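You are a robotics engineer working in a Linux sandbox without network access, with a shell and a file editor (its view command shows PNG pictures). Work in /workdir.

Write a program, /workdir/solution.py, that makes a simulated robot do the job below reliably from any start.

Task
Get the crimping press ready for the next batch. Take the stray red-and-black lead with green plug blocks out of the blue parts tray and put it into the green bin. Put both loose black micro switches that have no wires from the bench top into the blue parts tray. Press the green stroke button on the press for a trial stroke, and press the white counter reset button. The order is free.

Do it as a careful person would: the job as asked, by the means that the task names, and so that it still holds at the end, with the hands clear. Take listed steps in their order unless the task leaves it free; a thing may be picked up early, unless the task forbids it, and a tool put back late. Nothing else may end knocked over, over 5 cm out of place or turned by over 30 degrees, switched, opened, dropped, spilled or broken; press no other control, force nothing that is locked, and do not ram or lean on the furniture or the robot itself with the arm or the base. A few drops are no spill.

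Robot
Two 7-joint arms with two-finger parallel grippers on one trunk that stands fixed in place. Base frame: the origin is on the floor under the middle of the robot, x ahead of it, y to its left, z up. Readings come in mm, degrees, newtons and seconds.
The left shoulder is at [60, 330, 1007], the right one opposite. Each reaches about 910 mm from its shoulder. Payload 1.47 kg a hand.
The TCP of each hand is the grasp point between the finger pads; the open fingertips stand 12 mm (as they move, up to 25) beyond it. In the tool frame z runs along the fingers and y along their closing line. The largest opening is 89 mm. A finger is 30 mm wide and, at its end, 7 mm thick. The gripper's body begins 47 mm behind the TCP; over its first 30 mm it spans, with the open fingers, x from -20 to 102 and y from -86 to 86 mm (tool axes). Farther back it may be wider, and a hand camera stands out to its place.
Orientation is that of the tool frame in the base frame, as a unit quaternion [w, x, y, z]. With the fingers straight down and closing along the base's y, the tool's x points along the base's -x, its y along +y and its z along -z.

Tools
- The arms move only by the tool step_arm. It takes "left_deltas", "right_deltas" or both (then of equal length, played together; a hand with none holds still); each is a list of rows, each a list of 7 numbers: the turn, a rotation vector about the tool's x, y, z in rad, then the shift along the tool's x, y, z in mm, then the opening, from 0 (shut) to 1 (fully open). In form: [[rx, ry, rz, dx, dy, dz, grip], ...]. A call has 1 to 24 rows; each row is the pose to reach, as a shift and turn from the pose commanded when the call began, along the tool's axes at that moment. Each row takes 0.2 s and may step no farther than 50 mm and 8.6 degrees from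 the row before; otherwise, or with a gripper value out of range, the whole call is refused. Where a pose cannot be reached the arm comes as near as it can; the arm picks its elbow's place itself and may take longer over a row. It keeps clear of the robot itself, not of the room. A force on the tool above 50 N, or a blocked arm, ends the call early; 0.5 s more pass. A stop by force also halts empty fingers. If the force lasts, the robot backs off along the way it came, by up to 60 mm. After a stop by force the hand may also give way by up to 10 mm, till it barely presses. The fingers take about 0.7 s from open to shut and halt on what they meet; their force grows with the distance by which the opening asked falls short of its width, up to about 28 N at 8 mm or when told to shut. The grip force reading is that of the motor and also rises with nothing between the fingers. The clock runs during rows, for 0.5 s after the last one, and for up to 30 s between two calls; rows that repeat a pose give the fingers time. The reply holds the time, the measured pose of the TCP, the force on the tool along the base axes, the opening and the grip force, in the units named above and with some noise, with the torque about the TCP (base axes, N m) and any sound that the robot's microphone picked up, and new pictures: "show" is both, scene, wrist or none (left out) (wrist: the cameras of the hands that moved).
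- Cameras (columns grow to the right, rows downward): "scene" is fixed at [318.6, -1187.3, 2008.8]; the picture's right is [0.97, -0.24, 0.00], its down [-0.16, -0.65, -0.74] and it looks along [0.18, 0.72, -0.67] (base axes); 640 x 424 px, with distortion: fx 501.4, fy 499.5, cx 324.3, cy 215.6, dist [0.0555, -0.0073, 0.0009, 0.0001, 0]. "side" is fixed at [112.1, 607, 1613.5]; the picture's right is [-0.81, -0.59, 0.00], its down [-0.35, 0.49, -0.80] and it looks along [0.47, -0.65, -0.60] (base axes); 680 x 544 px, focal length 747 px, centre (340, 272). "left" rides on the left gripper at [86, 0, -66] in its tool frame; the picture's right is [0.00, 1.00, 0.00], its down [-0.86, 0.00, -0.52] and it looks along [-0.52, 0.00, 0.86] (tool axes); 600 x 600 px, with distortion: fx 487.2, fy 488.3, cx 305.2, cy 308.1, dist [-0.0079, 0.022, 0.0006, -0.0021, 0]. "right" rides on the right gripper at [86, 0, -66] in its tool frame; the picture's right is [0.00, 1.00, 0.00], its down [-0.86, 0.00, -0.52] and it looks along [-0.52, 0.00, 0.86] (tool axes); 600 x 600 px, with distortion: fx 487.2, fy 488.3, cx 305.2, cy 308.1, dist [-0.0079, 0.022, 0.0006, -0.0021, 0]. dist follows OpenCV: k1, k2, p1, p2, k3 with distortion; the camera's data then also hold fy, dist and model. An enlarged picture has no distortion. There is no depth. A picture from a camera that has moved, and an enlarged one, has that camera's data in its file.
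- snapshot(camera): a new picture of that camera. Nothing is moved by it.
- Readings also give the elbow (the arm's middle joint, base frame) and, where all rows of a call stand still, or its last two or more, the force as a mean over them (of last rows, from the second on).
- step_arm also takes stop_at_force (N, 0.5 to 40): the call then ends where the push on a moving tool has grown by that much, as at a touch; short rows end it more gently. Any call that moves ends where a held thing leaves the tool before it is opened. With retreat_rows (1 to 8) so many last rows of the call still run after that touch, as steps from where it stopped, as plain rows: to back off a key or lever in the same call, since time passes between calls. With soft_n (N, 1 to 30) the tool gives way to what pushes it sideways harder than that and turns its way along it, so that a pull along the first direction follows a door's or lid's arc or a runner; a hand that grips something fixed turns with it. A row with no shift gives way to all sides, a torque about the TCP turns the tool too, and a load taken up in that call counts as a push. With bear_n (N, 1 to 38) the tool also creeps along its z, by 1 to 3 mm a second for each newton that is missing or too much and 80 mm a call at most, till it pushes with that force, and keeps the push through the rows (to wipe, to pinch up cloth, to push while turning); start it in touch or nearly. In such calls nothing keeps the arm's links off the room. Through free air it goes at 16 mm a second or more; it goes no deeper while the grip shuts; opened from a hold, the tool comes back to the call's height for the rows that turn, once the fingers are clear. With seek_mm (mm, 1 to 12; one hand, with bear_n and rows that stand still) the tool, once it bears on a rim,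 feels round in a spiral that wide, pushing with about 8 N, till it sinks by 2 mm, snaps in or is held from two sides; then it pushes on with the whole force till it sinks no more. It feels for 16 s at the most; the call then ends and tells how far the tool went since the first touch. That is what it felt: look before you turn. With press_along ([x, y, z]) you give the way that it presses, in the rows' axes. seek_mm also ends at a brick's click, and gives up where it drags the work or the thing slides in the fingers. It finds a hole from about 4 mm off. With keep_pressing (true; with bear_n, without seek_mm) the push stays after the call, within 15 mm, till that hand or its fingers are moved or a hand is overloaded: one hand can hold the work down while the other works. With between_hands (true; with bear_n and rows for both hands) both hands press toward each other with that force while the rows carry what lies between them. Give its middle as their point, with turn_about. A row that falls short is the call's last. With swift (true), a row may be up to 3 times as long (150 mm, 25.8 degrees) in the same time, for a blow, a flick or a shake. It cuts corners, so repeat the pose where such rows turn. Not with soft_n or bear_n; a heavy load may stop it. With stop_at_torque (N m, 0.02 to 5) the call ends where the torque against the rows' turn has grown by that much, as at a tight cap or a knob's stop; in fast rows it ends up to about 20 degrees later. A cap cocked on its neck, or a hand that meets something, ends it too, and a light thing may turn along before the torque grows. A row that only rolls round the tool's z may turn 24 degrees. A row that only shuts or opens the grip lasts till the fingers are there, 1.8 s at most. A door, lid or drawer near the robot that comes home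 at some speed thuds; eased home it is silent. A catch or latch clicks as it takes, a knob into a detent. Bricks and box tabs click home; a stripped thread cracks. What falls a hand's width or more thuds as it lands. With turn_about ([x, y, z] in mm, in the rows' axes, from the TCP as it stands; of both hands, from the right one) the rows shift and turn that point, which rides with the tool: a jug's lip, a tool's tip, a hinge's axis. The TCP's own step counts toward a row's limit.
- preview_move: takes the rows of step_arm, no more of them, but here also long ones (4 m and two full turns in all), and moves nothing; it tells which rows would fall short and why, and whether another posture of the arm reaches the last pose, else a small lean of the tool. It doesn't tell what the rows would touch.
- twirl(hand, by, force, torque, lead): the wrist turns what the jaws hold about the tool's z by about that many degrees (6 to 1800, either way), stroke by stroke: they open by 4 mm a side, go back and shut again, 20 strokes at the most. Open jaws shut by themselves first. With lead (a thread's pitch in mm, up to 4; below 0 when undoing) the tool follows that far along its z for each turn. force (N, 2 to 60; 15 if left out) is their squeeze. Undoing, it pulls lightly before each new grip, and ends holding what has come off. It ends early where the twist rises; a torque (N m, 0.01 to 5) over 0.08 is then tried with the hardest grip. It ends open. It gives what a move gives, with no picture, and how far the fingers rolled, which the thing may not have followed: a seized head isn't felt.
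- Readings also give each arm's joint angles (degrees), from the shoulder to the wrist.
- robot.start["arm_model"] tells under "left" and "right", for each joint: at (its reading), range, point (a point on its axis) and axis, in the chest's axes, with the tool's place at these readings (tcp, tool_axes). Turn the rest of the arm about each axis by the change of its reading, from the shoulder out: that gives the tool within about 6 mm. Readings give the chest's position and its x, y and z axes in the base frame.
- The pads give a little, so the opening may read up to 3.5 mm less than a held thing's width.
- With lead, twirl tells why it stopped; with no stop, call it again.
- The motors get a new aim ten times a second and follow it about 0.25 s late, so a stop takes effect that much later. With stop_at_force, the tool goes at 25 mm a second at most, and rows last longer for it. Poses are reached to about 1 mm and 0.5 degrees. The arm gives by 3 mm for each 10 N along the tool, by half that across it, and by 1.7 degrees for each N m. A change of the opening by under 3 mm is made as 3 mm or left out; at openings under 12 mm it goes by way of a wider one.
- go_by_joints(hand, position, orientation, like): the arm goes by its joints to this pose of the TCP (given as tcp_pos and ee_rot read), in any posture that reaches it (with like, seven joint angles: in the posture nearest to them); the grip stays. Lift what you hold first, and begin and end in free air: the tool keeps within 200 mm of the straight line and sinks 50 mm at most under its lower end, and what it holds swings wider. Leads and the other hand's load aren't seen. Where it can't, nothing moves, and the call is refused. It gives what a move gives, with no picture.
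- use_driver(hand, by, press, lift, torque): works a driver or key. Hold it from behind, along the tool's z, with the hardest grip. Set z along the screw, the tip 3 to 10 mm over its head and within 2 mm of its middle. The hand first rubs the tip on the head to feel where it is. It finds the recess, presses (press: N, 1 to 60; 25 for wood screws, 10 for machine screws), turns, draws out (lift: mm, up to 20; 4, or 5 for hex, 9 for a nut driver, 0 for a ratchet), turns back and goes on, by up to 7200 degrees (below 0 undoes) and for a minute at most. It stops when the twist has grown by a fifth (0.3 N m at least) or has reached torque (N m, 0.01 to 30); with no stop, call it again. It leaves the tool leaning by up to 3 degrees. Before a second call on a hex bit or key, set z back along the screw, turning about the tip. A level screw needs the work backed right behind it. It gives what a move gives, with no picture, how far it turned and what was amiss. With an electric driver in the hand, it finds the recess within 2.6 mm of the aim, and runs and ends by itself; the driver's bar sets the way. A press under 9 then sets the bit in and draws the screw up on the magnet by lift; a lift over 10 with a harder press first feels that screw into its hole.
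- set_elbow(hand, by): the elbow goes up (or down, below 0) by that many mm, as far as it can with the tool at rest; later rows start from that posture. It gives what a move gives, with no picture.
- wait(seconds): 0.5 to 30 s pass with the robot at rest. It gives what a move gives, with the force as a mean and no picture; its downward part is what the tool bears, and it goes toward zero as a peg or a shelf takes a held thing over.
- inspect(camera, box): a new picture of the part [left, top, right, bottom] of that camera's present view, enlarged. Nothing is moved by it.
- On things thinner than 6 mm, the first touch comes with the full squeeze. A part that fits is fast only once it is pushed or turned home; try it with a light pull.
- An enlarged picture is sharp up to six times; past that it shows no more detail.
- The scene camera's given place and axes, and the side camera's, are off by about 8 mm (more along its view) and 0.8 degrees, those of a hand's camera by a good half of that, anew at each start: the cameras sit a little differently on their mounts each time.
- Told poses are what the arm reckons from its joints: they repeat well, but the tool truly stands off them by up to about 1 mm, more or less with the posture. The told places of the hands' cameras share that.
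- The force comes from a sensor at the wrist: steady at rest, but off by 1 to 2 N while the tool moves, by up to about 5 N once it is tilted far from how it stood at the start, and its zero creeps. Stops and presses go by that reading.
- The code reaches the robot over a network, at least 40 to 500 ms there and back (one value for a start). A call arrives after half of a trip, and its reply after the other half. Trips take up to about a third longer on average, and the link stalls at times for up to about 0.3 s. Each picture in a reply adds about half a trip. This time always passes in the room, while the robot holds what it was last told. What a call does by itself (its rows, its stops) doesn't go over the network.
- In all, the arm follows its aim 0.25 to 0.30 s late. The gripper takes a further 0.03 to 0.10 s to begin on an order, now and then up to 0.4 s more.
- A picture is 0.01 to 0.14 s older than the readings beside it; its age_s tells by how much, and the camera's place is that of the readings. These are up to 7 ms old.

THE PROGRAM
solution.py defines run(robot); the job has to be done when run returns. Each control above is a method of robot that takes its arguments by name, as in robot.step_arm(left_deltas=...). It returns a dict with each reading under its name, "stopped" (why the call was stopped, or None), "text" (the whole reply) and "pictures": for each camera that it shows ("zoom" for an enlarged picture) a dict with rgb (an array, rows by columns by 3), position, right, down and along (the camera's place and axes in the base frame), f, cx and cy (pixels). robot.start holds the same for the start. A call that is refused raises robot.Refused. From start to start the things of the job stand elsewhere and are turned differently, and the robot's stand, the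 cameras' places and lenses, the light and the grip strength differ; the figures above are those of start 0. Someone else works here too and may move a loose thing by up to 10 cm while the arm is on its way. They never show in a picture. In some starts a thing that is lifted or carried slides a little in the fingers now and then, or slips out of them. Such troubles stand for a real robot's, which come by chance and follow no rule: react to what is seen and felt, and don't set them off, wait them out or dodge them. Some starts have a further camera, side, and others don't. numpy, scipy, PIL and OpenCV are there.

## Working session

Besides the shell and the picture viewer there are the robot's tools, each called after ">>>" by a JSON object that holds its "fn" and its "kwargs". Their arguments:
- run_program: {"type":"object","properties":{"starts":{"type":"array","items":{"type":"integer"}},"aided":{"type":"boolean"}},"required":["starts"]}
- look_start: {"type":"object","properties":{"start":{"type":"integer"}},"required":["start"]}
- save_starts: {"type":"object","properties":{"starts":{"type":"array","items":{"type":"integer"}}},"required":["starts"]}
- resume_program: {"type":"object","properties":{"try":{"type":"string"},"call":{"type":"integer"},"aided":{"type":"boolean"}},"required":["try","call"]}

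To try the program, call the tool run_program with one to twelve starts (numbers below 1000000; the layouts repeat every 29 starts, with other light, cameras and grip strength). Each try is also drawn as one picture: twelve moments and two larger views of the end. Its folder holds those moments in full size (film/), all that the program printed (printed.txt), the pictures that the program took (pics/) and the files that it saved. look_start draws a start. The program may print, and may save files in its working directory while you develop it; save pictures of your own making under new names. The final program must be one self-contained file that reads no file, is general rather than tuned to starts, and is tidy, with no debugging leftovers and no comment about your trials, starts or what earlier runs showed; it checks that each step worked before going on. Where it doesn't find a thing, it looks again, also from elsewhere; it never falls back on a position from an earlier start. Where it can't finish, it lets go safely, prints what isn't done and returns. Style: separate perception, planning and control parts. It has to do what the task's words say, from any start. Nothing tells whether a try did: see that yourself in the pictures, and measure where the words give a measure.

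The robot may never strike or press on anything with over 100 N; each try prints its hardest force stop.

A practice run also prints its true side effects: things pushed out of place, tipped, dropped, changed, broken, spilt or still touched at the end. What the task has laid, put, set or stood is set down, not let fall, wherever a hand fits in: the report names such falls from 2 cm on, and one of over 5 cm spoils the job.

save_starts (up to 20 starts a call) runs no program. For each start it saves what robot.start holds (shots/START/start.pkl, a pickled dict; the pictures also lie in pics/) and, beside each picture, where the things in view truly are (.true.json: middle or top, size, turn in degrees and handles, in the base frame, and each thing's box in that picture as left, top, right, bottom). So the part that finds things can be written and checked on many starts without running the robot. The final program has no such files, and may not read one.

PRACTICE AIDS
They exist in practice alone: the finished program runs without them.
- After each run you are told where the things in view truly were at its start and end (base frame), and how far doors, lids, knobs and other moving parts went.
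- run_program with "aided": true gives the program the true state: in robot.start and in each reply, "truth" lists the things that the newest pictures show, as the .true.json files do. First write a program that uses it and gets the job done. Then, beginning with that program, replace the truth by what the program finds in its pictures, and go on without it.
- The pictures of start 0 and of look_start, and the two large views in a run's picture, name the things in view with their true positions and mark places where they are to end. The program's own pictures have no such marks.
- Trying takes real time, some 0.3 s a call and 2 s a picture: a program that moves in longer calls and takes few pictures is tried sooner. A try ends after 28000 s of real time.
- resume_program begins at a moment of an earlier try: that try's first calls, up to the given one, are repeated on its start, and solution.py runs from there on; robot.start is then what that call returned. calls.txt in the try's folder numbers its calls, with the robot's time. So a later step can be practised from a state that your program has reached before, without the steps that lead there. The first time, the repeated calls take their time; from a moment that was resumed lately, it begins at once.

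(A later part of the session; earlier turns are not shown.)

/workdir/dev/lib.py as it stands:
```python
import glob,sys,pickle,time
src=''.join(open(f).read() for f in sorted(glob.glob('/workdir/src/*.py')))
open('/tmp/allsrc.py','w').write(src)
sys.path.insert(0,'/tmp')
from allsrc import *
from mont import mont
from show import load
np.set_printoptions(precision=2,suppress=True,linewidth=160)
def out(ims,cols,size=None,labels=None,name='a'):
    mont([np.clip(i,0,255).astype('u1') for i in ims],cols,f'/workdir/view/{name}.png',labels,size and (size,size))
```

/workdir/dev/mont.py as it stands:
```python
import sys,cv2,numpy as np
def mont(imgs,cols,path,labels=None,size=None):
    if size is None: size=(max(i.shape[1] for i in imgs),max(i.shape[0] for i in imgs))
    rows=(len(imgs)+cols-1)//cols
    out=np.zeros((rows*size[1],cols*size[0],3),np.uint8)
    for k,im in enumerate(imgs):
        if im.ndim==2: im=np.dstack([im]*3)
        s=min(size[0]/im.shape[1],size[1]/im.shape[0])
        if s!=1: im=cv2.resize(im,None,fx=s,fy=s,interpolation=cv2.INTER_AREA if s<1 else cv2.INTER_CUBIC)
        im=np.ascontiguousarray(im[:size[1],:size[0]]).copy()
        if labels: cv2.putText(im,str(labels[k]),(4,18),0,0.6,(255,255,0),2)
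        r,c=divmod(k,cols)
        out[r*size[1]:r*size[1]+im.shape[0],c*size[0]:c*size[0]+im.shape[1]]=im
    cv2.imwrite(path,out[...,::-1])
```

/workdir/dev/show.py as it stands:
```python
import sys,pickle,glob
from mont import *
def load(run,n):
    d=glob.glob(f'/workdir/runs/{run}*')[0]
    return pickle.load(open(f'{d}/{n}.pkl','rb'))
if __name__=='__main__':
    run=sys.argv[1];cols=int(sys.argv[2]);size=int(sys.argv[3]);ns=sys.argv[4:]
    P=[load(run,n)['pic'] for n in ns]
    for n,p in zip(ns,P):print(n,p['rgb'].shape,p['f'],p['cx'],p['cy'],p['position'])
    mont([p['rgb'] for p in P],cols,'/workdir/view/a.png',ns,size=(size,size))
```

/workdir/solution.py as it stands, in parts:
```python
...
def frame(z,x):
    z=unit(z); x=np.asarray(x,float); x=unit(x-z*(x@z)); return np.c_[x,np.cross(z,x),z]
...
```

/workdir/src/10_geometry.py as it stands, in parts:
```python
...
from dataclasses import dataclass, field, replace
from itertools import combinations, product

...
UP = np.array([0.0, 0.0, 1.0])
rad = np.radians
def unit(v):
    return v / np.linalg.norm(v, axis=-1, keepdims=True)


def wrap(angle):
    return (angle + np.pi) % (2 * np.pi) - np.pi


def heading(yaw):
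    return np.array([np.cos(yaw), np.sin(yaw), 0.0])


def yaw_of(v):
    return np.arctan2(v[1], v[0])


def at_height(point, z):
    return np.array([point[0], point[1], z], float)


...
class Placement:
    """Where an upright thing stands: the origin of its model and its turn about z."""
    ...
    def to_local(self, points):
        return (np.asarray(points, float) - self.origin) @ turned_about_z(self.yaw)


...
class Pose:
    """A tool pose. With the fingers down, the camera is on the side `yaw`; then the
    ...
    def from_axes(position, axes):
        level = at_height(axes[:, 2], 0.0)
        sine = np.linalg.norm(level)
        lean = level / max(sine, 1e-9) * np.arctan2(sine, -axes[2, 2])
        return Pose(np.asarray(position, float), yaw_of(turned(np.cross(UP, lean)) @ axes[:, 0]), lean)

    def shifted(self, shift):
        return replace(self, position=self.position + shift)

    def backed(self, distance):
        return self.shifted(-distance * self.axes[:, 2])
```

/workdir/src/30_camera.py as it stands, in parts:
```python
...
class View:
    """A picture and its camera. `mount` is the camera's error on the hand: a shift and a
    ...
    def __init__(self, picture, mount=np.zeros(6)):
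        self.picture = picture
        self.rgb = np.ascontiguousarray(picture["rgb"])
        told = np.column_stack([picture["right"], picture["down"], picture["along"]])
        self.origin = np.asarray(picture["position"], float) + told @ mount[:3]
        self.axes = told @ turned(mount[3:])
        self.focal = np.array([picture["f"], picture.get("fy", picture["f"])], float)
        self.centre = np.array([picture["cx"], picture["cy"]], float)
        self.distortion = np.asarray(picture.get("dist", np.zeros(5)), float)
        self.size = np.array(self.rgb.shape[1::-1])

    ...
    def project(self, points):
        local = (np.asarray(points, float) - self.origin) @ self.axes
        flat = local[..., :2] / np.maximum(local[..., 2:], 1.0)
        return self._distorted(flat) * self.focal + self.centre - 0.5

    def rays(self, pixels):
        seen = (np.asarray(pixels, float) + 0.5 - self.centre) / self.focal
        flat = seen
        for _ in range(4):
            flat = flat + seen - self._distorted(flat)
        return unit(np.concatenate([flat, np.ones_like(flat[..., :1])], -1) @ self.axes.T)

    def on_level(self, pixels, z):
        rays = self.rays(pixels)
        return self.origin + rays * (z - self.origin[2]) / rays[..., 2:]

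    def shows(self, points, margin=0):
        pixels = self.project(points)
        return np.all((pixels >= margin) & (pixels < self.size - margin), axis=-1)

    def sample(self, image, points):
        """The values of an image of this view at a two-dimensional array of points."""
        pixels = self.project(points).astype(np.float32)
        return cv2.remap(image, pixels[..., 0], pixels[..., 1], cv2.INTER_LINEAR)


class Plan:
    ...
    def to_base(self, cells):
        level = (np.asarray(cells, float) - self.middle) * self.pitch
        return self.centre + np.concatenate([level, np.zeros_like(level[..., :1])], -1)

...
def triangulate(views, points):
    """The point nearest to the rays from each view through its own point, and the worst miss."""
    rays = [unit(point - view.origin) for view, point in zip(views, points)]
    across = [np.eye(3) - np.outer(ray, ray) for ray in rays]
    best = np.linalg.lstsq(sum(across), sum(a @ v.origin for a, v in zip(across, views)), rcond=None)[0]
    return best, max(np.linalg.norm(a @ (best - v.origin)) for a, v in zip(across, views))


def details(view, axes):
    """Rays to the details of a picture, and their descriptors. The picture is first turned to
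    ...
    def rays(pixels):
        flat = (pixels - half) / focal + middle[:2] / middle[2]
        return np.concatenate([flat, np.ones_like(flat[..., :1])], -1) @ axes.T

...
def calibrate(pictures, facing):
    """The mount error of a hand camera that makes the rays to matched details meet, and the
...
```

View /workdir/view/a.png

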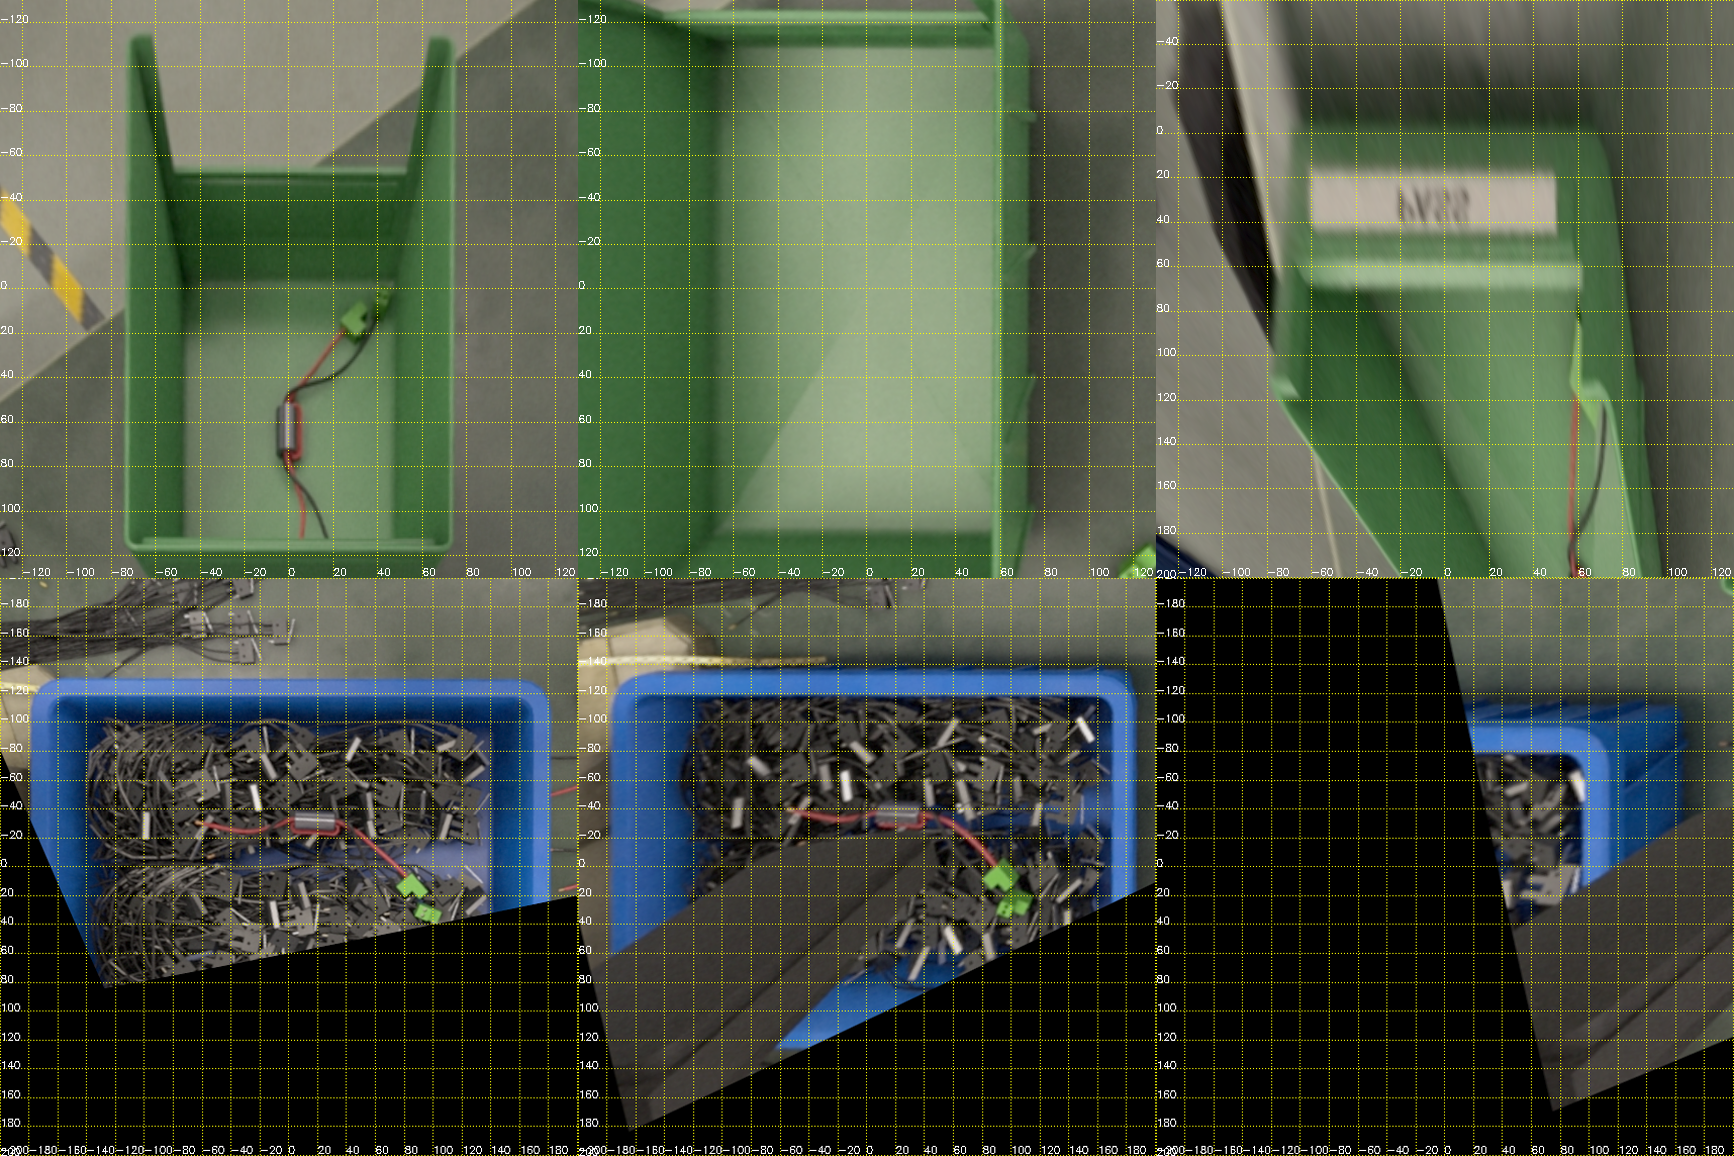

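```bash
cd /workdir
cat > src/20_models.py <<'E'
# ======================================================================================
# Models of the hand and of the things in the cell
# ======================================================================================

FULL_OPENING = 89.0
CAMERA_ON_TOOL = np.array([86.0, 0.0, -66.0])
CAMERA_SQUINT = rad(31.0)            # between the camera's axis and the fingers
FINGER_HALF_WIDTH, FINGER_THICKNESS = 16.5, 7.0
WRIST_BEHIND_TOOL, WRIST_OFFSET, WRIST_REACH = 247.0, 76.0, 641.0
ROLL_LIMIT = rad(155)


def tip_length(opening):
    """How far the fingertips stand beyond the TCP; the fingers swing on 55 mm links."""
    return np.sqrt(55.0 ** 2 - (opening / 2 - 9.0) ** 2) - 30.0


def finger_boxes(opening):
    """Pads, finger backs, links and knuckles, as pairs of corners in the tool frame."""
    tip, gap = tip_length(opening), opening / 2
    one_side = [((-FINGER_HALF_WIDTH, gap, tip - 42), (FINGER_HALF_WIDTH, gap + FINGER_THICKNESS, tip)),
                ((-10, gap, tip - 42), (10, gap + 13, tip - 10)),
                ((-14, gap * 0.7, -50), (14, gap + 22, tip - 38)),
                ((-7, 30, -55 - 0.6 * gap), (7, 53 + 0.8 * gap, tip - 56))]
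    return [np.array(box, float) * [1, side, 1] for box in one_side for side in (1, -1)]


HAND_BODY = [np.array(box, float) for box in (
    ((-27, -53, -85), (29, 53, -47)), ((-39, -53, -157), (38, 53, -85)),
    ((-58, -22, -122), (-33, 22, -84)), ((-45, -56, -290), (45, 45, -157)),
    ((38, -6, -128), (80, 6, -95)), ((74, -14, -100), (100, 14, -68)), ((90, -14, -100), (111, 14, -78)))]


def corners(box):
    return np.array(list(product(*np.transpose(box))))


def rounded_outline(half_x, half_y, radius, z):
    return [(sx * (half_x - radius + radius * np.cos(a)), sy * (half_y - radius + radius * np.sin(a)), z)
            for sx, sy in product((1, -1), repeat=2) for a in rad([0, 30, 60, 90])]


@dataclass(frozen=True)
class Container:
    """An open box with its long side along x and its origin on the bench under its middle."""
    rim: tuple
    foot: tuple
    inside: tuple
    corner: float
    height: float
    floor: float

    @property
    def outline(self):
        return np.array(rounded_outline(*self.rim, self.corner, self.height)
                        + rounded_outline(*self.foot, self.corner, 0.0))

    @property
    def solid(self):
        return [np.array([(-self.rim[0] - 2, -self.rim[1] - 2, 0), (self.rim[0] + 2, self.rim[1] + 2, self.height)])]

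    @property
    def walls(self):
        (x, y), (inner_x, inner_y) = self.rim, self.inside
        pair = (((inner_x, -y, 0), (x + 2, y, self.height)), ((-x, inner_y, 0), (x, y + 2, self.height)))
        return [np.array(box, float) * [side, side, 1] for box in pair for side in (1, -1)]

    def holds(self, placement, points, margin=0.0):
        return np.all(np.abs(placement.to_local(points)[..., :2]) < np.array(self.rim) - margin, axis=-1)


BIN = Container(rim=(115.5, 73.0), foot=(111.0, 69.0), inside=(106.0, 68.0), corner=5.0, height=125.0, floor=4.0)
TRAY = Container(rim=(182.0, 131.0), foot=(163.0, 112.0), inside=(165.0, 114.0), corner=15.0, height=80.0, floor=65.0)

# The press has its origin in the stroke button, x into the machine and y to the left.
PRESS_HEIGHT = 378.0                 # of the buttons over the press's foot
BUTTON_HEIGHT = 5.0                  # of a button's face over its middle
STROKE_DIAMETER, RESET_DIAMETER, KNOB_DISTANCE = 22.0, 13.0, 101.0
COUNTER_WINDOW = ((-14.0, 30.0), (22.0, 41.0))
PRESS_BOXES = [np.array(box, float) for box in (
    ((-35, -70, -378), (420, 160, 95)),          # frame, head and flywheel
    ((-75, -100, -378), (0, 450, -290)),         # foot and feed
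    ((-55, -20, -378), (0, 200, -90)),           # applicator
    ((-40, -215, -378), (-5, 0, -290)),          # spent carrier strip
    ((-105, 200, -378), (0, 480, 300)),          # strip guide
    ((-70, -190, 80), (-10, 395, 665)))]         # terminal reel

FERRITE_LENGTH, FERRITE_RADIUS = 24.0, 6.5
SWITCH_BODY = np.array([20.0, 11.5, 6.5])


E
cat > src/40_press.py <<'E'
# ======================================================================================
# Perception: colours and the press's panel
# ======================================================================================

def purity(rgb, channel, blur=0.7):
    """By what share a colour channel exceeds both others."""
    smooth = cv2.GaussianBlur(rgb.astype(np.float32), (0, 0), blur)
    own = smooth[..., channel]
    return (own - np.delete(smooth, channel, axis=-1).max(-1)) / (own + 8)


def is_red(rgb):
    return purity(rgb, 0) > 0.36


def is_green(rgb):
    return purity(rgb, 1) > 0.31


def is_blue(rgb):
    return purity(rgb, 2) > 0.25


def blobs(mask, least_area):
    """The connected parts of a mask as (centre, area, own mask), the largest first."""
    _, labels, stats, centres = cv2.connectedComponentsWithStats(mask.astype(np.uint8))
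    areas = stats[:, cv2.CC_STAT_AREA]
    return [(centres[k], areas[k], labels == k) for k in np.argsort(-areas) if k and areas[k] >= least_area]


def hand_mask(view, pose, opening, margin=9):
    """Where the hand's own fingers hide the picture."""
    mask = np.zeros(view.rgb.shape[:2], np.uint8)
    for box in finger_boxes(opening):
        pixels = view.project(corners(box) @ pose.axes.T + pose.position)
        cv2.fillConvexPoly(mask, cv2.convexHull(np.round(pixels).astype(np.int32)), 1)
    return cv2.dilate(mask, np.ones((2 * margin + 1, 2 * margin + 1), np.uint8)) > 0


def controls_in(view):
    """Rough places of the green stroke button and the white reset button, or None.

    The stroke button is the round green thing that has the red power knob level with it,
    the right distance to its left. The reset button is the bright disc between the two."""
    grey = cv2.cvtColor(view.rgb, cv2.COLOR_RGB2GRAY).astype(np.float32)
    reds = blobs(is_red(view.rgb), 100)
    for centre, area, mask in blobs(is_green(view.rgb), 120):
        radius = cv2.minEnclosingCircle(cv2.findNonZero(mask.astype(np.uint8)))[1]
        if area < 0.65 * np.pi * radius ** 2:
            continue
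        ray = view.rays(centre)
        stroke = view.origin + ray * view.focal[0] * STROKE_DIAMETER / (2 * radius) / (ray @ view.axes[:, 2])
        for red_centre, red_area, _ in reds:
            red_ray = view.rays(red_centre)
            line = view.origin + red_ray * (stroke[0] - view.origin[0]) / red_ray[0] - stroke
            if abs(line[1] - KNOB_DISTANCE) > 28 or abs(line[2]) > 10 or not 0.7 < red_area / area < 3.0:
                continue
            scale = line[1] / KNOB_DISTANCE
            across, up = np.meshgrid(np.arange(-22, 22.1, 0.5), np.arange(-16, 16.1, 0.5))
            patch = stroke + line / 2 + scale * np.stack([0 * up, across, up], -1)
            radii = np.hypot(*np.mgrid[-10:10.1:0.5, -10:10.1:0.5])
            disc = (radii < RESET_DIAMETER / 2).astype(np.float32)
            match = cv2.matchTemplate(view.sample(grey, patch), disc, cv2.TM_CCOEFF_NORMED)
            _, best, _, (column, row) = cv2.minMaxLoc(match)
            if best > 0.55:
                return stroke, patch[row + 20, column + 20]
    return None


@dataclass
class Panel:
    press: Placement
    stroke: np.ndarray
    reset: np.ndarray


def locate_panel(views):
    """The panel, from the views that show both buttons, or None."""
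    seen = [(view, *found) for view in views if (found := controls_in(view)) is not None]
    if len(seen) < 2:
        return None
    cameras, strokes, resets = zip(*seen)
    (stroke, miss_stroke), (reset, miss_reset) = triangulate(cameras, strokes), triangulate(cameras, resets)
    if max(miss_stroke, miss_reset) > 5 or abs(np.linalg.norm(reset - stroke) - KNOB_DISTANCE / 2) > 6:
        return None
    return Panel(Placement(stroke, yaw_of(reset - stroke) - np.pi / 2), stroke, reset)


def counter_digits(view, panel):
    """The counter's glowing digits as an image of fixed size, or None where none are seen."""
    (y0, y1), (z0, z1) = COUNTER_WINDOW
    y, z = np.meshgrid(np.arange(y1 + 8, y0 - 8, -0.25), np.arange(z1 + 8, z0 - 8, -0.25))
    patch = view.sample(view.rgb, panel.press.to_base(np.stack([0 * y + 4, y, z], -1))).astype(np.float32)
    glow = np.maximum(patch[..., 0] - patch[..., 2], 0)
    lit = glow > max(50.0, 0.5 * glow.max())
    if lit.sum() < 400:
        return None
    left, top, width, height = cv2.boundingRect(lit.astype(np.uint8))
    digits = cv2.resize(glow[top:top + height, left:left + width] / glow.max(), (96, 32))
    return cv2.GaussianBlur(digits, (0, 0), 1.0)


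def likeness(image, part):
    """How well `part`, less its border, matches `image` somewhere."""
    return cv2.matchTemplate(image, part[2:-2, 3:-3], cv2.TM_CCOEFF_NORMED).max()


def counter_changed(before, after):
    return before is not None and after is not None and likeness(before[:, -26:], after[:, -26:]) < 0.75


def counter_is_zero(digits):
    """All four digits look alike, and are hollow."""
    if digits is None:
        return False
    hollow = digits[12:20, 9:13].mean() < 0.5 * digits[12:20, :22].max()
    return hollow and all(likeness(digits[:, k:k + 28], digits[:, :24]) > 0.8 for k in (22, 46, 68))


E
cat > src/45_containers.py <<'E'
# ======================================================================================
# Perception: bench, tray and bin
# ======================================================================================

def bench_level(points, expected):
    """The bench's height: the lowest dense layer among triangulated details."""
    heights = points[np.abs(points[:, 2] - expected) < 25, 2]
    if len(heights) < 25:
        return None
    layer = heights[np.abs(heights - np.median(heights)) < 9]
    return float(np.percentile(layer, 17))


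def fit_container(view, model, mask, level):
    """The placement at which a container's outline fits a blob of its colour, as
    (placement, share of the outline that was seen and fits), or None.

    Blob and model are compared by how far they extend in each direction of the picture.
    Directions in which the picture's border or the fingers cut the blob are left out."""
    cut = cv2.dilate(np.pad(view.hidden[2:-2, 2:-2], 2, constant_values=True).astype(np.uint8), np.ones((5, 5)))
    hull = cv2.convexHull(cv2.findNonZero(mask.astype(np.uint8)))[:, 0]
    angles = np.linspace(0, 2 * np.pi, 72, endpoint=False)
    directions = np.array([np.cos(angles), np.sin(angles)])
    outermost = hull[np.argmax(hull @ directions, axis=0)]
    extent = np.max(hull @ directions, axis=0) + 0.5
    whole = cut[outermost[:, 1], outermost[:, 0]] == 0
    if whole.sum() < 18:
        return None
    outline = model.outline

    def misfit(guess):
        pixels = view.project(Placement(at_height(guess, level), guess[2] / 100).to_base(outline))
        beyond = np.max(pixels @ directions, axis=0) - extent
        return np.where(whole, beyond, np.minimum(beyond, 0))

    middle = view.on_level(hull.mean(0), level + model.height / 2)
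    fits = [optimize.least_squares(misfit, [middle[0], middle[1], 100 * yaw], loss="soft_l1", max_nfev=40)
            for yaw in rad([0, 45, 90, 135])]
    best = min(fits, key=lambda fit: fit.cost)
    best = optimize.least_squares(misfit, best.x, loss="cauchy", f_scale=1.5)
    fitting = whole & (np.abs(best.fun) < 4)
    if fitting.sum() < 0.75 * whole.sum() or best.fun.min() < -25:
        return None
    return Placement(at_height(best.x, level), best.x[2] / 100), fitting.mean()


def find_container(view, model, level):
    """The tray or the bin in one view, as (placement, share of its outline seen), or None."""
    if model is TRAY:
        mask = is_blue(view.rgb)
    else:
        mask = is_green(view.rgb) & ~is_plug(view.rgb)
    mask = cv2.morphologyEx((mask & ~view.hidden).astype(np.uint8), cv2.MORPH_OPEN, np.ones((3, 3), np.uint8))
    joined = cv2.morphologyEx(mask, cv2.MORPH_CLOSE, np.ones((7, 7), np.uint8))
    fits = [fit for _, _, blob in blobs(joined, 4000)[:3]
            if (fit := fit_container(view, model, blob, level)) is not None]
    return max(fits, key=lambda fit: fit[1], default=None)


def is_plug(rgb):
    """The plug blocks are a yellower green than the bin."""
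    smooth = cv2.GaussianBlur(rgb.astype(np.float32), (0, 0), 0.7)
    red, green, blue = np.moveaxis(smooth, -1, 0)
    return (green - red > 0.27 * green) & (red - blue > 0.15 * green) & (green > 60)


E
cat > src/70_planning.py <<'E'
# ======================================================================================
# Planning
# ======================================================================================

@lru_cache(maxsize=None)
def hand_points(opening):
    """Points all over the hand's surface, in the tool frame."""
    points = []
    for box in finger_boxes(opening) + HAND_BODY:
        axes = [np.linspace(a, b, int(abs(b - a) / 10) + 2) for a, b in np.transpose(box)]
        grid = np.stack(np.meshgrid(*axes), -1).reshape(-1, 3)
        points.append(grid[np.any(np.isclose(grid, box[0]) | np.isclose(grid, box[1]), axis=1)])
    return np.vstack(points)


def distance_to(obstacles, points):
    """From each point to the nearest obstacle; obstacles are (placement, boxes) pairs."""
    nearest = np.full(len(points), np.inf)
    for placement, boxes in obstacles:
        local = placement.to_local(points)
        for box in boxes:
            outside = np.abs(local - box.mean(0)) - np.abs(box[1] - box[0]) / 2
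            signed = np.linalg.norm(np.maximum(outside, 0), axis=1) + np.minimum(outside.max(1), 0)
            nearest = np.minimum(nearest, signed)
    return nearest


@dataclass
class Reach:
    """What one arm can get to. Its wrist rolls to either side of `rest_roll`, which is
    counted from the line between the shoulder and the tool."""
    shoulder: np.ndarray
    rest_roll: float

    def bearing(self, position):
        return yaw_of(position - self.shoulder)

    def roll(self, pose):
        return wrap(pose.yaw - self.bearing(pose.position) - self.rest_roll)

    def wrist(self, pose):
        along = pose.axes[:, 2]
        behind = pose.position - WRIST_BEHIND_TOOL * along
        home = self.shoulder - behind
        return behind + WRIST_OFFSET * unit(home - (home @ along) * along)

    def stretches_to(self, pose):
        return np.linalg.norm(self.wrist(pose) - self.shoulder) < WRIST_REACH

    def allows(self, pose):
        return abs(self.roll(pose)) < ROLL_LIMIT and self.stretches_to(pose)

    def between(self, start, goal, stride, turn=rad(7.0)):
        """Evenly spaced poses up to `goal`, which roll the way that the wrist can."""
        swing = self.roll(goal) - self.roll(start) + self.bearing(goal.position) - self.bearing(start.position)
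        shift, tilt = goal.position - start.position, goal.lean - start.lean
        count = max(1, int(np.ceil(max(np.linalg.norm(shift) / stride, (abs(swing) + np.linalg.norm(tilt)) / turn))))
        return [Pose(start.position + share * shift, start.yaw + share * swing, start.lean + share * tilt)
                for share in np.arange(1, count + 1) / count]


class Planner:
    """Finds poses and routes for one arm among obstacles."""

    def __init__(self, reach, obstacles):
        self.reach, self.obstacles = reach, obstacles

    def clearance(self, pose, opening, load=np.zeros((0, 3))):
        """Of the hand, the wrist and a load given as points in the tool frame."""
        points = np.vstack([hand_points(int(np.ceil(opening))), load]) @ pose.axes.T + pose.position
        wrist = self.reach.wrist(pose)
        forearm = [wrist, wrist + 100 * unit(self.reach.shoulder + 200 * UP - wrist)]
        return min(distance_to(self.obstacles, points).min(), distance_to(self.obstacles, np.array(forearm)).min() - 65)

    def is_free(self, poses, opening, margin, load=np.zeros((0, 3))):
        path = [pose for start, goal in zip(poses, poses[1:]) for pose in self.reach.between(start, goal, 25, rad(15))]
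        return (all(self.reach.stretches_to(pose) for pose in path)
                and all(self.clearance(pose, opening, load) >= margin for pose in path))

    def within_reach(self, pose):
        """The pose drawn toward the shoulder, as little as the arm needs."""
        inward = -heading(self.reach.bearing(pose.position))
        while not self.reach.stretches_to(pose) and np.linalg.norm((pose.position - self.reach.shoulder)[:2]) > 300:
            pose = pose.shifted(10 * inward)
        return pose

    def route(self, start, goal, opening, load=np.zeros((0, 3))):
        """Poses that lead from `start` to `goal`: straight, else raised, else drawn in as well."""
        margin = min(25.0, self.clearance(start, opening, load) - 2, self.clearance(goal, opening, load) - 2)
        if self.is_free([start, goal], opening, margin, load):
            return [goal]
        top = max(start.position[2], goal.position[2])
        for draw_in, rise in product((0, 40, 100, 180), (0, 40, 80, 140)):
            via = [self.within_reach(replace(pose, position=at_height(pose.position, top + rise)
                                             - draw_in * heading(self.reach.bearing(pose.position))))
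                   for pose in (start, goal)]
            if self.is_free([start, *via, goal], opening, margin, load):
                return [*via, goal]
        return None

    def viewpoint(self, target, yaw, tilt, distance, opening=FULL_OPENING):
        """A free pose whose camera looks at `target` from about the given side, tilt and distance."""
        changes = product(rad([0, 15, -15, 30, -30, 50, -50]), rad([0, -7, 7, -14]), (1.0, 0.88, 1.12, 0.76))
        for turn, nod, scale in sorted(changes, key=lambda c: abs(c[0]) + 2 * abs(c[1]) + 2 * abs(c[2] - 1)):
            pose = viewing(target, yaw + turn, tilt + nod, distance * scale)
            if self.reach.allows(pose) and self.clearance(pose, opening) > 35:
                return pose
        return None


def viewing(target, yaw, tilt, distance):
    """The pose whose camera looks at `target` from the side `yaw`, `tilt` off the vertical."""
    camera = target + distance * (np.sin(tilt) * heading(yaw) + np.cos(tilt) * UP)
    pose = Pose(camera, yaw, (CAMERA_SQUINT - tilt) * heading(yaw))
    return pose.shifted(-pose.axes @ CAMERA_ON_TOOL)


E
cat > src/80_control.py <<'E'
# ======================================================================================
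# Control
# ======================================================================================

class Arm:
    """One arm: straight and guarded moves, its gripper and its camera."""

    def __init__(self, robot, side, rest_roll):
        self.robot, self.side = robot, side
        start = robot.start
        shoulder = np.array(start["arm_model"][side]["point"][0]) @ np.array(start["chest axes"])
        self.reach = Reach(shoulder + start["chest position"], rest_roll)
        self.mount = np.zeros(6)
        self.opening = FULL_OPENING
        self._read(start)

    def _read(self, reply):
        axes = Rotation.from_quat(np.roll(reply[f"{self.side}_ee_rot"], -1)).as_matrix()
        self.pose = Pose.from_axes(reply[f"{self.side}_tcp_pos"], axes)
        self.width = reply[f"{self.side}_gripper_width"]
        self.force = np.array(reply[f"{self.side}_contact_force"])
        self.stopped = reply["stopped"]
        self.heard = str(reply.get("heard", ""))

    def _play(self, poses, **options):
        axes, grip = self.pose.axes, self.opening / FULL_OPENING
        rows = [[*Rotation.from_matrix(axes.T @ pose.axes).as_rotvec(),
                 *((pose.position - self.pose.position) @ axes), grip] for pose in poses]
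        self._read(self.robot.step_arm(**{f"{self.side}_deltas": np.array(rows).tolist()}, **options))

    def miss(self, pose):
        turn = Rotation.from_matrix(self.pose.axes.T @ pose.axes).magnitude()
        return max(np.linalg.norm(pose.position - self.pose.position), 100 * turn)

    def move(self, goal, stride=45.0, tolerance=6.0):
        """Go straight to a pose. False if the move was stopped or fell short."""
        for _ in range(3):
            while len(poses := self.reach.between(self.pose, goal, stride)) > 22:
                self._play(poses[:22])
                if self.stopped or self.miss(poses[21]) > 25:
                    return False
            self._play(poses)
            if self.stopped or self.miss(goal) <= tolerance:
                break
        return not self.stopped and self.miss(goal) < 6.0

    def feel(self, goal, force, stride=2.0):
        """Go slowly toward a pose. True if something was met on the way, or a load was lost."""
        poses = self.reach.between(self.pose, goal, stride)
        for first in range(0, len(poses), 24):
            self._play(poses[first:first + 24], stop_at_force=force)
            if self.stopped:
                return True
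        return False

    def nudge(self, shift):
        """Shift the aim by a little, whatever holds the tool back, and let the force settle."""
        self._play([self.pose.shifted(shift)] * 3)

    def set_opening(self, opening):
        self.opening = float(np.clip(opening, 0.0, FULL_OPENING))
        self._play([self.pose] * 3)

    def look(self):
        picture = self.robot.snapshot(camera=self.side)["pictures"][self.side]
        view = View(picture, self.mount)
        view.hidden = hand_mask(view, self.pose, self.width)
        return view

    def zoom(self, view, point, half_width):
        """An enlarged picture around a point. `view` must have been taken from the present pose."""
        half = view.focal[0] * half_width / ((point - view.origin) @ view.axes[:, 2])
        half = int(np.clip(half, 50, view.size.min() / 2))
        centre = np.clip(np.round(view.project(point)), half, view.size - half).astype(int)
        box = [*(centre - half).tolist(), *(centre + half).tolist()]
        close = View(self.robot.inspect(camera=self.side, box=box)["pictures"]["zoom"], self.mount)
        close.hidden = hand_mask(close, self.pose, self.width, margin=20)
        return close


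E
sed -i 's/^from itertools import/from functools import lru_cache\nfrom itertools import/' src/10_geometry.py
sed -i 's/^        self.size = np.array(self.rgb.shape\[1::-1\])/&\n        self.hidden = np.zeros(self.rgb.shape[:2], bool)/' src/30_camera.py
cat > src/85_pressjob.py <<'E'
class Unfinished(Exception):
    """A step could not be done."""


class PressJob:
    """Finds the panel with the left hand and presses its two buttons."""

    STANDOFF = 45.0

    def __init__(self, robot):
        self.arm = Arm(robot, "left", rest_roll=np.pi)
        self.panel = None

    @staticmethod
    def _facing(position, pitch, turn=0.0, roll=0.0):
        """Fingers ahead, `pitch` below level, with the camera under them."""
        return Pose(np.asarray(position, float), np.pi + turn + roll, (np.pi / 2 - pitch) * heading(turn))

    def _go(self, pose, **options):
        if not self.arm.move(pose, **options):
            raise Unfinished("the left arm could not get to its pose")

    def _search(self):
        """Look ahead from one place after another; yields rough places of the stroke button."""
        shoulder = self.arm.reach.shoulder
        for y, z in ((-60, 175), (-170, 175), (70, 175), (-60, 100), (-60, 250)):
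            self.arm.move(self._facing(shoulder + [280, y, z], rad(31)))
            found = controls_in(self.arm.look())
            if found is not None:
                yield found[0]

    def find_panel(self):
        for rough in self._search():
            pictures = [self.arm.look().picture]
            x = self.arm.pose.position[0]
            for y, z, turn, roll in ((-45, 50, 12, -20), (95, 50, -15, -25), (25, 110, 0, 10)):
                self.arm.move(self._facing([x + 25, rough[1] + y, rough[2] + z], rad(31 + (z - 50) / 4), rad(turn), rad(roll)))
                pictures.append(self.arm.look().picture)
            self.arm.mount, _ = calibrate(pictures, heading(0.0))
            self.panel = locate_panel([View(picture, self.arm.mount) for picture in pictures])
            if self.panel is not None:
                return
        raise Unfinished("the press's panel was not found")

    def _before(self, button, distance):
        """The pose with the shut fingertips at a distance in front of a button's face."""
        pose = self._facing(button, 0.0, self.panel.press.yaw)
        return pose.backed(BUTTON_HEIGHT + tip_length(0.0) + distance)

    def _read_counter(self):
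        self._go(self._before(self.panel.stroke - 10 * UP, 80.0))
        return counter_digits(self.arm.look(), self.panel)

    def _push(self, button):
        """Touch a button and push it in by small steps. True if it clicked."""
        arm = self.arm
        self._go(self._before(button, self.STANDOFF))
        self._go(self._before(button, 12.0), stride=15.0, tolerance=1.5)
        inward, unloaded = arm.pose.axes[:, 2], arm.force
        arm.feel(self._before(button, -10.0), force=1.5, stride=1.0)
        clicked = "click" in arm.heard
        for _ in range(20):
            if clicked or (unloaded - arm.force) @ inward > 42:
                break
            arm.nudge(inward)
            clicked = "click" in arm.heard
        if clicked:
            arm.nudge(inward)
        self._go(self._before(button, self.STANDOFF), stride=15.0)
        return clicked

    def trial_stroke(self):
        self.arm.set_opening(0.0)
        before = self._read_counter()
        for _ in range(3):
            clicked = self._push(self.panel.stroke)
            if counter_changed(before, self._read_counter()) or clicked:
                return
        raise Unfinished("the trial stroke did not happen")

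    def reset_counter(self):
        for _ in range(3):
            clicked = self._push(self.panel.reset)
            if counter_is_zero(self._read_counter()) or clicked:
                return
        raise Unfinished("the counter was not reset")

    def park(self):
        shoulder, position = self.arm.reach.shoulder, self.arm.pose.position
        self.arm.move(self._facing([shoulder[0] + 290, position[1], shoulder[2] + 175], rad(35)))
        self.arm.move(self._facing(shoulder + [230, 110, 200], rad(55)))


E
cat > dev/harness.py <<'E'


# ---- development harness (not part of the solution) ----
import pickle as _pk
np.set_printoptions(precision=1, suppress=True, linewidth=170)
_N = [0]
def dump(tag, obj):
    _N[0] += 1
    _pk.dump(obj, open(f"d{_N[0]:03d}_{tag}.pkl", "wb"))
def plain(v):
    return dict(picture=v.picture, hidden=np.packbits(v.hidden), mount=getattr(v, "mount", None))
_play0, _look0, _zoom0, _read0 = Arm._play, Arm.look, Arm.zoom, Arm._read
def _read(self, reply):
    _read0(self, reply); self.reply = reply
def _play(self, poses, **o):
    _play0(self, poses, **o)
    print(f"  {self.side[0]} t{self.reply['time']:.0f} n{len(poses)}", self.pose.position, f"yaw{np.degrees(self.pose.yaw):.0f} lean{np.degrees(np.linalg.norm(self.pose.lean)):.0f} miss{self.miss(poses[-1]):.1f}",
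          np.round(self.reply[self.side + '_joint angles']).astype(int), "F", self.force, f"w{self.width}", (self.stopped or "")[:90], self.heard)
def _look(self):
    v = _look0(self); v.mount = self.mount; dump("look_" + self.side, plain(v)); print("  look", _N[0]); return v
def _zoom(self, view, point, hw):
    v = _zoom0(self, view, point, hw); v.mount = self.mount; dump("zoom", dict(plain(v), point=point)); print("  zoom", _N[0], point); return v
Arm._play, Arm.look, Arm.zoom, Arm._read = _play, _look, _zoom, _read
E
cat > dev/x3.py <<'E'
def truth(rep,name):
    t=rep['truth']; t=t['things'] if isinstance(t,dict) else t
    return [x for x in t if x['name']==name]
def run(robot):
    dump('truth',robot.start['truth'])
    job=PressJob(robot);job.find_panel();print('PANEL',job.panel,np.degrees(job.panel.press.yaw),job.arm.mount*[1,1,1,57,57,57])
    job.trial_stroke();job.reset_counter();job.park()
    press=job.panel.press
    arm=Arm(robot,'right',0.0);pl=Planner(arm.reach,[(press,PRESS_BOXES)])
    def go(p):
        if p is None: print('NO VIEWPOINT');return False
        r=pl.route(arm.pose,p,89)
        if r is None: print('NO ROUTE');return False
        return all(arm.move(q) for q in r)
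    V=[]
    for (x,y,yaw,tilt) in [(-110,-320,130,22),(-70,-480,90,25),(-70,-360,-5,22),(-50,-320,-95,25),(-80,-700,-100,24),(-80,-670,-10,22),(-80,-700,120,24)]:
        if go(pl.viewpoint(press.to_base([x,y,-PRESS_HEIGHT]),rad(yaw),rad(tilt),490)): V.append(arm.look())
    arm.mount,pts=calibrate([v.picture for v in V],-UP)
    level=bench_level(pts,press.origin[2]-PRESS_HEIGHT);print('MOUNT',arm.mount*[1,1,1,57,57,57],len(pts),'LEVEL',level)
    dump('cal',dict(mount=arm.mount,level=level,pts=pts,press=(press.origin,press.yaw)))
    f=np.array(truth(robot.start,'ferrite of the front lead')[0]['centre'])
    sw=[np.array(t['centre']) for t in truth(robot.start,'spare micro switch')]
    c=press.to_base([-125,-290,-PRESS_HEIGHT])
    for yaw in (150,60,-90):
        if go(pl.viewpoint(c,rad(yaw),rad(22),330)):
            v=arm.look()
            for dy in (-55,55): arm.zoom(v,c+[0,dy,0],80)
            for s in sw:
                if v.shows(s,30): arm.zoom(v,s,30)
    for yaw in (-160,180+20,110):
        if yaw<0: continue
        if go(pl.viewpoint(f,rad(yaw-20),rad(25),300)):
            v=arm.look();arm.zoom(v,f,110)
E
cat > dev/build.sh <<'E'
#!/bin/bash
# build.sh            -> clean solution;  build.sh dev [extra.py] -> with logging harness
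cd /workdir
cat src/*.py > solution.py
if [ "$1" = dev ]; then cat dev/harness.py >> solution.py; [ -n "$2" ] && cat dev/$2 >> solution.py; fi
python3 -c "import solution" && wc -l solution.py
E
chmod +x dev/build.sh; dev/build.sh dev x3.py; cd dev; cat > /tmp/c.py <<'E'
import sys; sys.path.insert(0,'/workdir/dev')
from lib import *
ds=[]
for n in 'panel0 panel1 after0 after1'.split():
    v=View(load('003',n)['pic']);print(n,controls_in(v))
    d=counter_digits(v,Panel(Placement(np.array([560,248,1128.]),0.),0,0));ds.append(d);print(counter_is_zero(d),counter_changed(ds[0],d))
m=pickle.load(open('/tmp/m004.pkl','rb'))
for n in [f'sv{k}' for k in range(7)]+['binv0','binv2','bin0','bin3']:
    d=load('004',n);v=View(d['pic'],m)
    told=View(d['pic']);R=told.axes@np.array([[0,1,0],[-.8565,0,-.516],[-.516,0,.8565]])
    v.hidden=hand_mask(v,Pose.from_axes(told.origin-R@CAMERA_ON_TOOL,R),89 if n[:4]!='bin0' and n!='bin3' else 26)
    for mod in (BIN,TRAY):
        r=find_container(v,mod,749.5);print(n,r and (r[0].origin,round(np.degrees(r[0].yaw)%180,1),round(r[1],2)),end='  ')
    print()
E
python3 /tmp/c.py
```

```text
882 solution.py
panel0 (array([ 552.08,  252.65, 1121.87]), array([ 552.08,  301.95, 1122.91]))
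False False
panel1 None
False False
after0 None
False True
after1 None
True True
sv0 (array([ 542.11, -485.7 ,  749.5 ]), np.float64(36.6), np.float64(0.28))  sv0 (array([753.38, -36.96, 749.5 ]), np.float64(102.1), np.float64(0.57))  
sv1 (array([ 544.57, -486.3 ,  749.5 ]), np.float64(37.0), np.float64(0.43))  sv1 (array([755.22, -38.85, 749.5 ]), np.float64(101.6), np.float64(0.47))  
sv2 None  sv2 (array([758.14, -38.4 , 749.5 ]), np.float64(101.3), np.float64(0.4))  
sv3 (array([ 598.74, -496.55,  749.5 ]), np.float64(124.9), np.float64(0.26))  sv3 (array([755.1 , -44.03, 749.5 ]), np.float64(101.3), np.float64(0.53))  
sv4 (array([ 544.29, -490.18,  749.5 ]), np.float64(37.2), np.float64(0.97))  sv4 None  
sv5 None  sv5 (array([749.18, -40.59, 749.5 ]), np.float64(103.7), np.float64(0.29))  
sv6 (array([ 544.28, -486.8 ,  749.5 ]), np.float64(37.1), np.float64(0.79))  sv6 (array([821.6 , -90.33, 749.5 ]), np.float64(7.5), np.float64(0.29))  
binv0 (array([ 545.24, -488.23,  749.5 ]), np.float64(37.3), np.float64(1.0))  binv0 None  
binv2 (array([ 543.35, -491.45,  749.5 ]), np.float64(37.5), np.float64(0.92))  binv2 (array([752.14, -40.2 , 749.5 ]), np.float64(100.1), np.float64(0.6))  
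bin0 None  bin0 None  
bin3 (array([ 544.76, -486.15,  749.5 ]), np.float64(38.3), np.float64(0.43))  bin3 None  
```

```bash
cd /workdir/dev; cat > /tmp/c.py <<'E'
import sys; sys.path.insert(0,'/workdir/dev')
from lib import *
ims=[]
for n in 'panel0 panel1'.split():
    v=View(load('003',n)['pic'])
    print([(c,a) for c,a,_ in blobs(is_green(v.rgb),120)],[(c,a) for c,a,_ in blobs(is_red(v.rgb),100)])
    ims.append(np.dstack([is_red(v.rgb),is_green(v.rgb),is_blue(v.rgb)])*255)
    ims.append(np.dstack([purity(v.rgb,1)]*3)*500)
out(ims,4,400)
E
python3 /tmp/c.py
```

```text
[(array([236.37, 279.33]), np.int32(855))] [(array([242.65, 334.82]), np.int32(1376)), (array([389.92, 281.07]), np.int32(1242)), (array([464.02,  14.17]), np.int32(1241))]
[(array([265.14, 207.72]), np.int32(725))] [(array([480.14, 210.59]), np.int32(2616)), (array([275.05, 275.  ]), np.int32(2063))]
```

View /workdir/view/a.png

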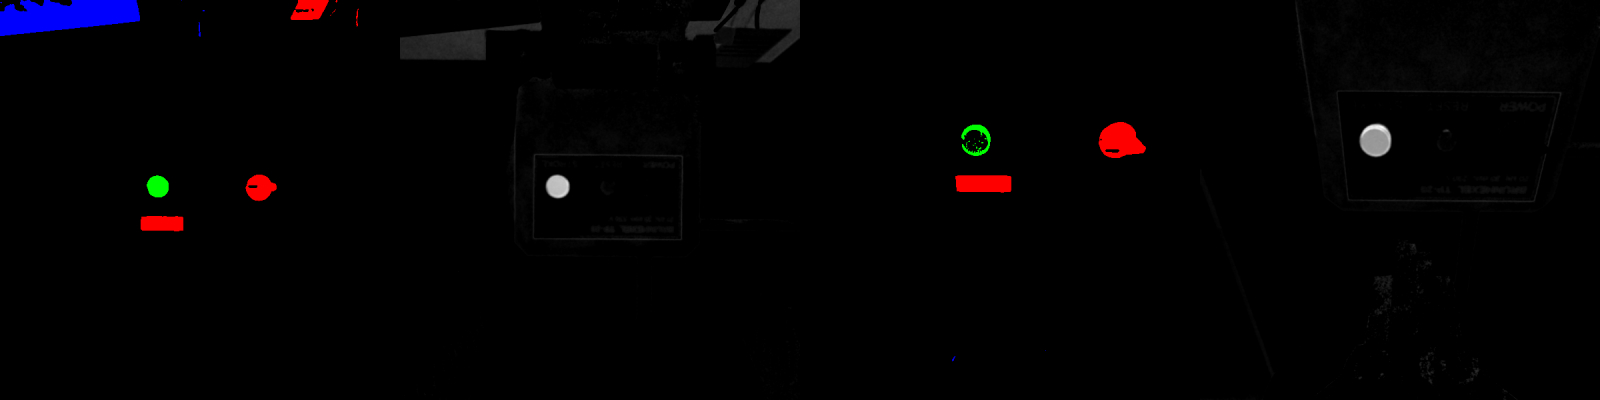

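```bash
cd /workdir; sed -i 's/for centre, area, mask in blobs(is_green(view.rgb), 120):/for centre, area, mask in blobs(purity(view.rgb, 1) > 0.17, 120):/' src/40_press.py; dev/build.sh dev x3.py
```

```text
882 solution.py
```

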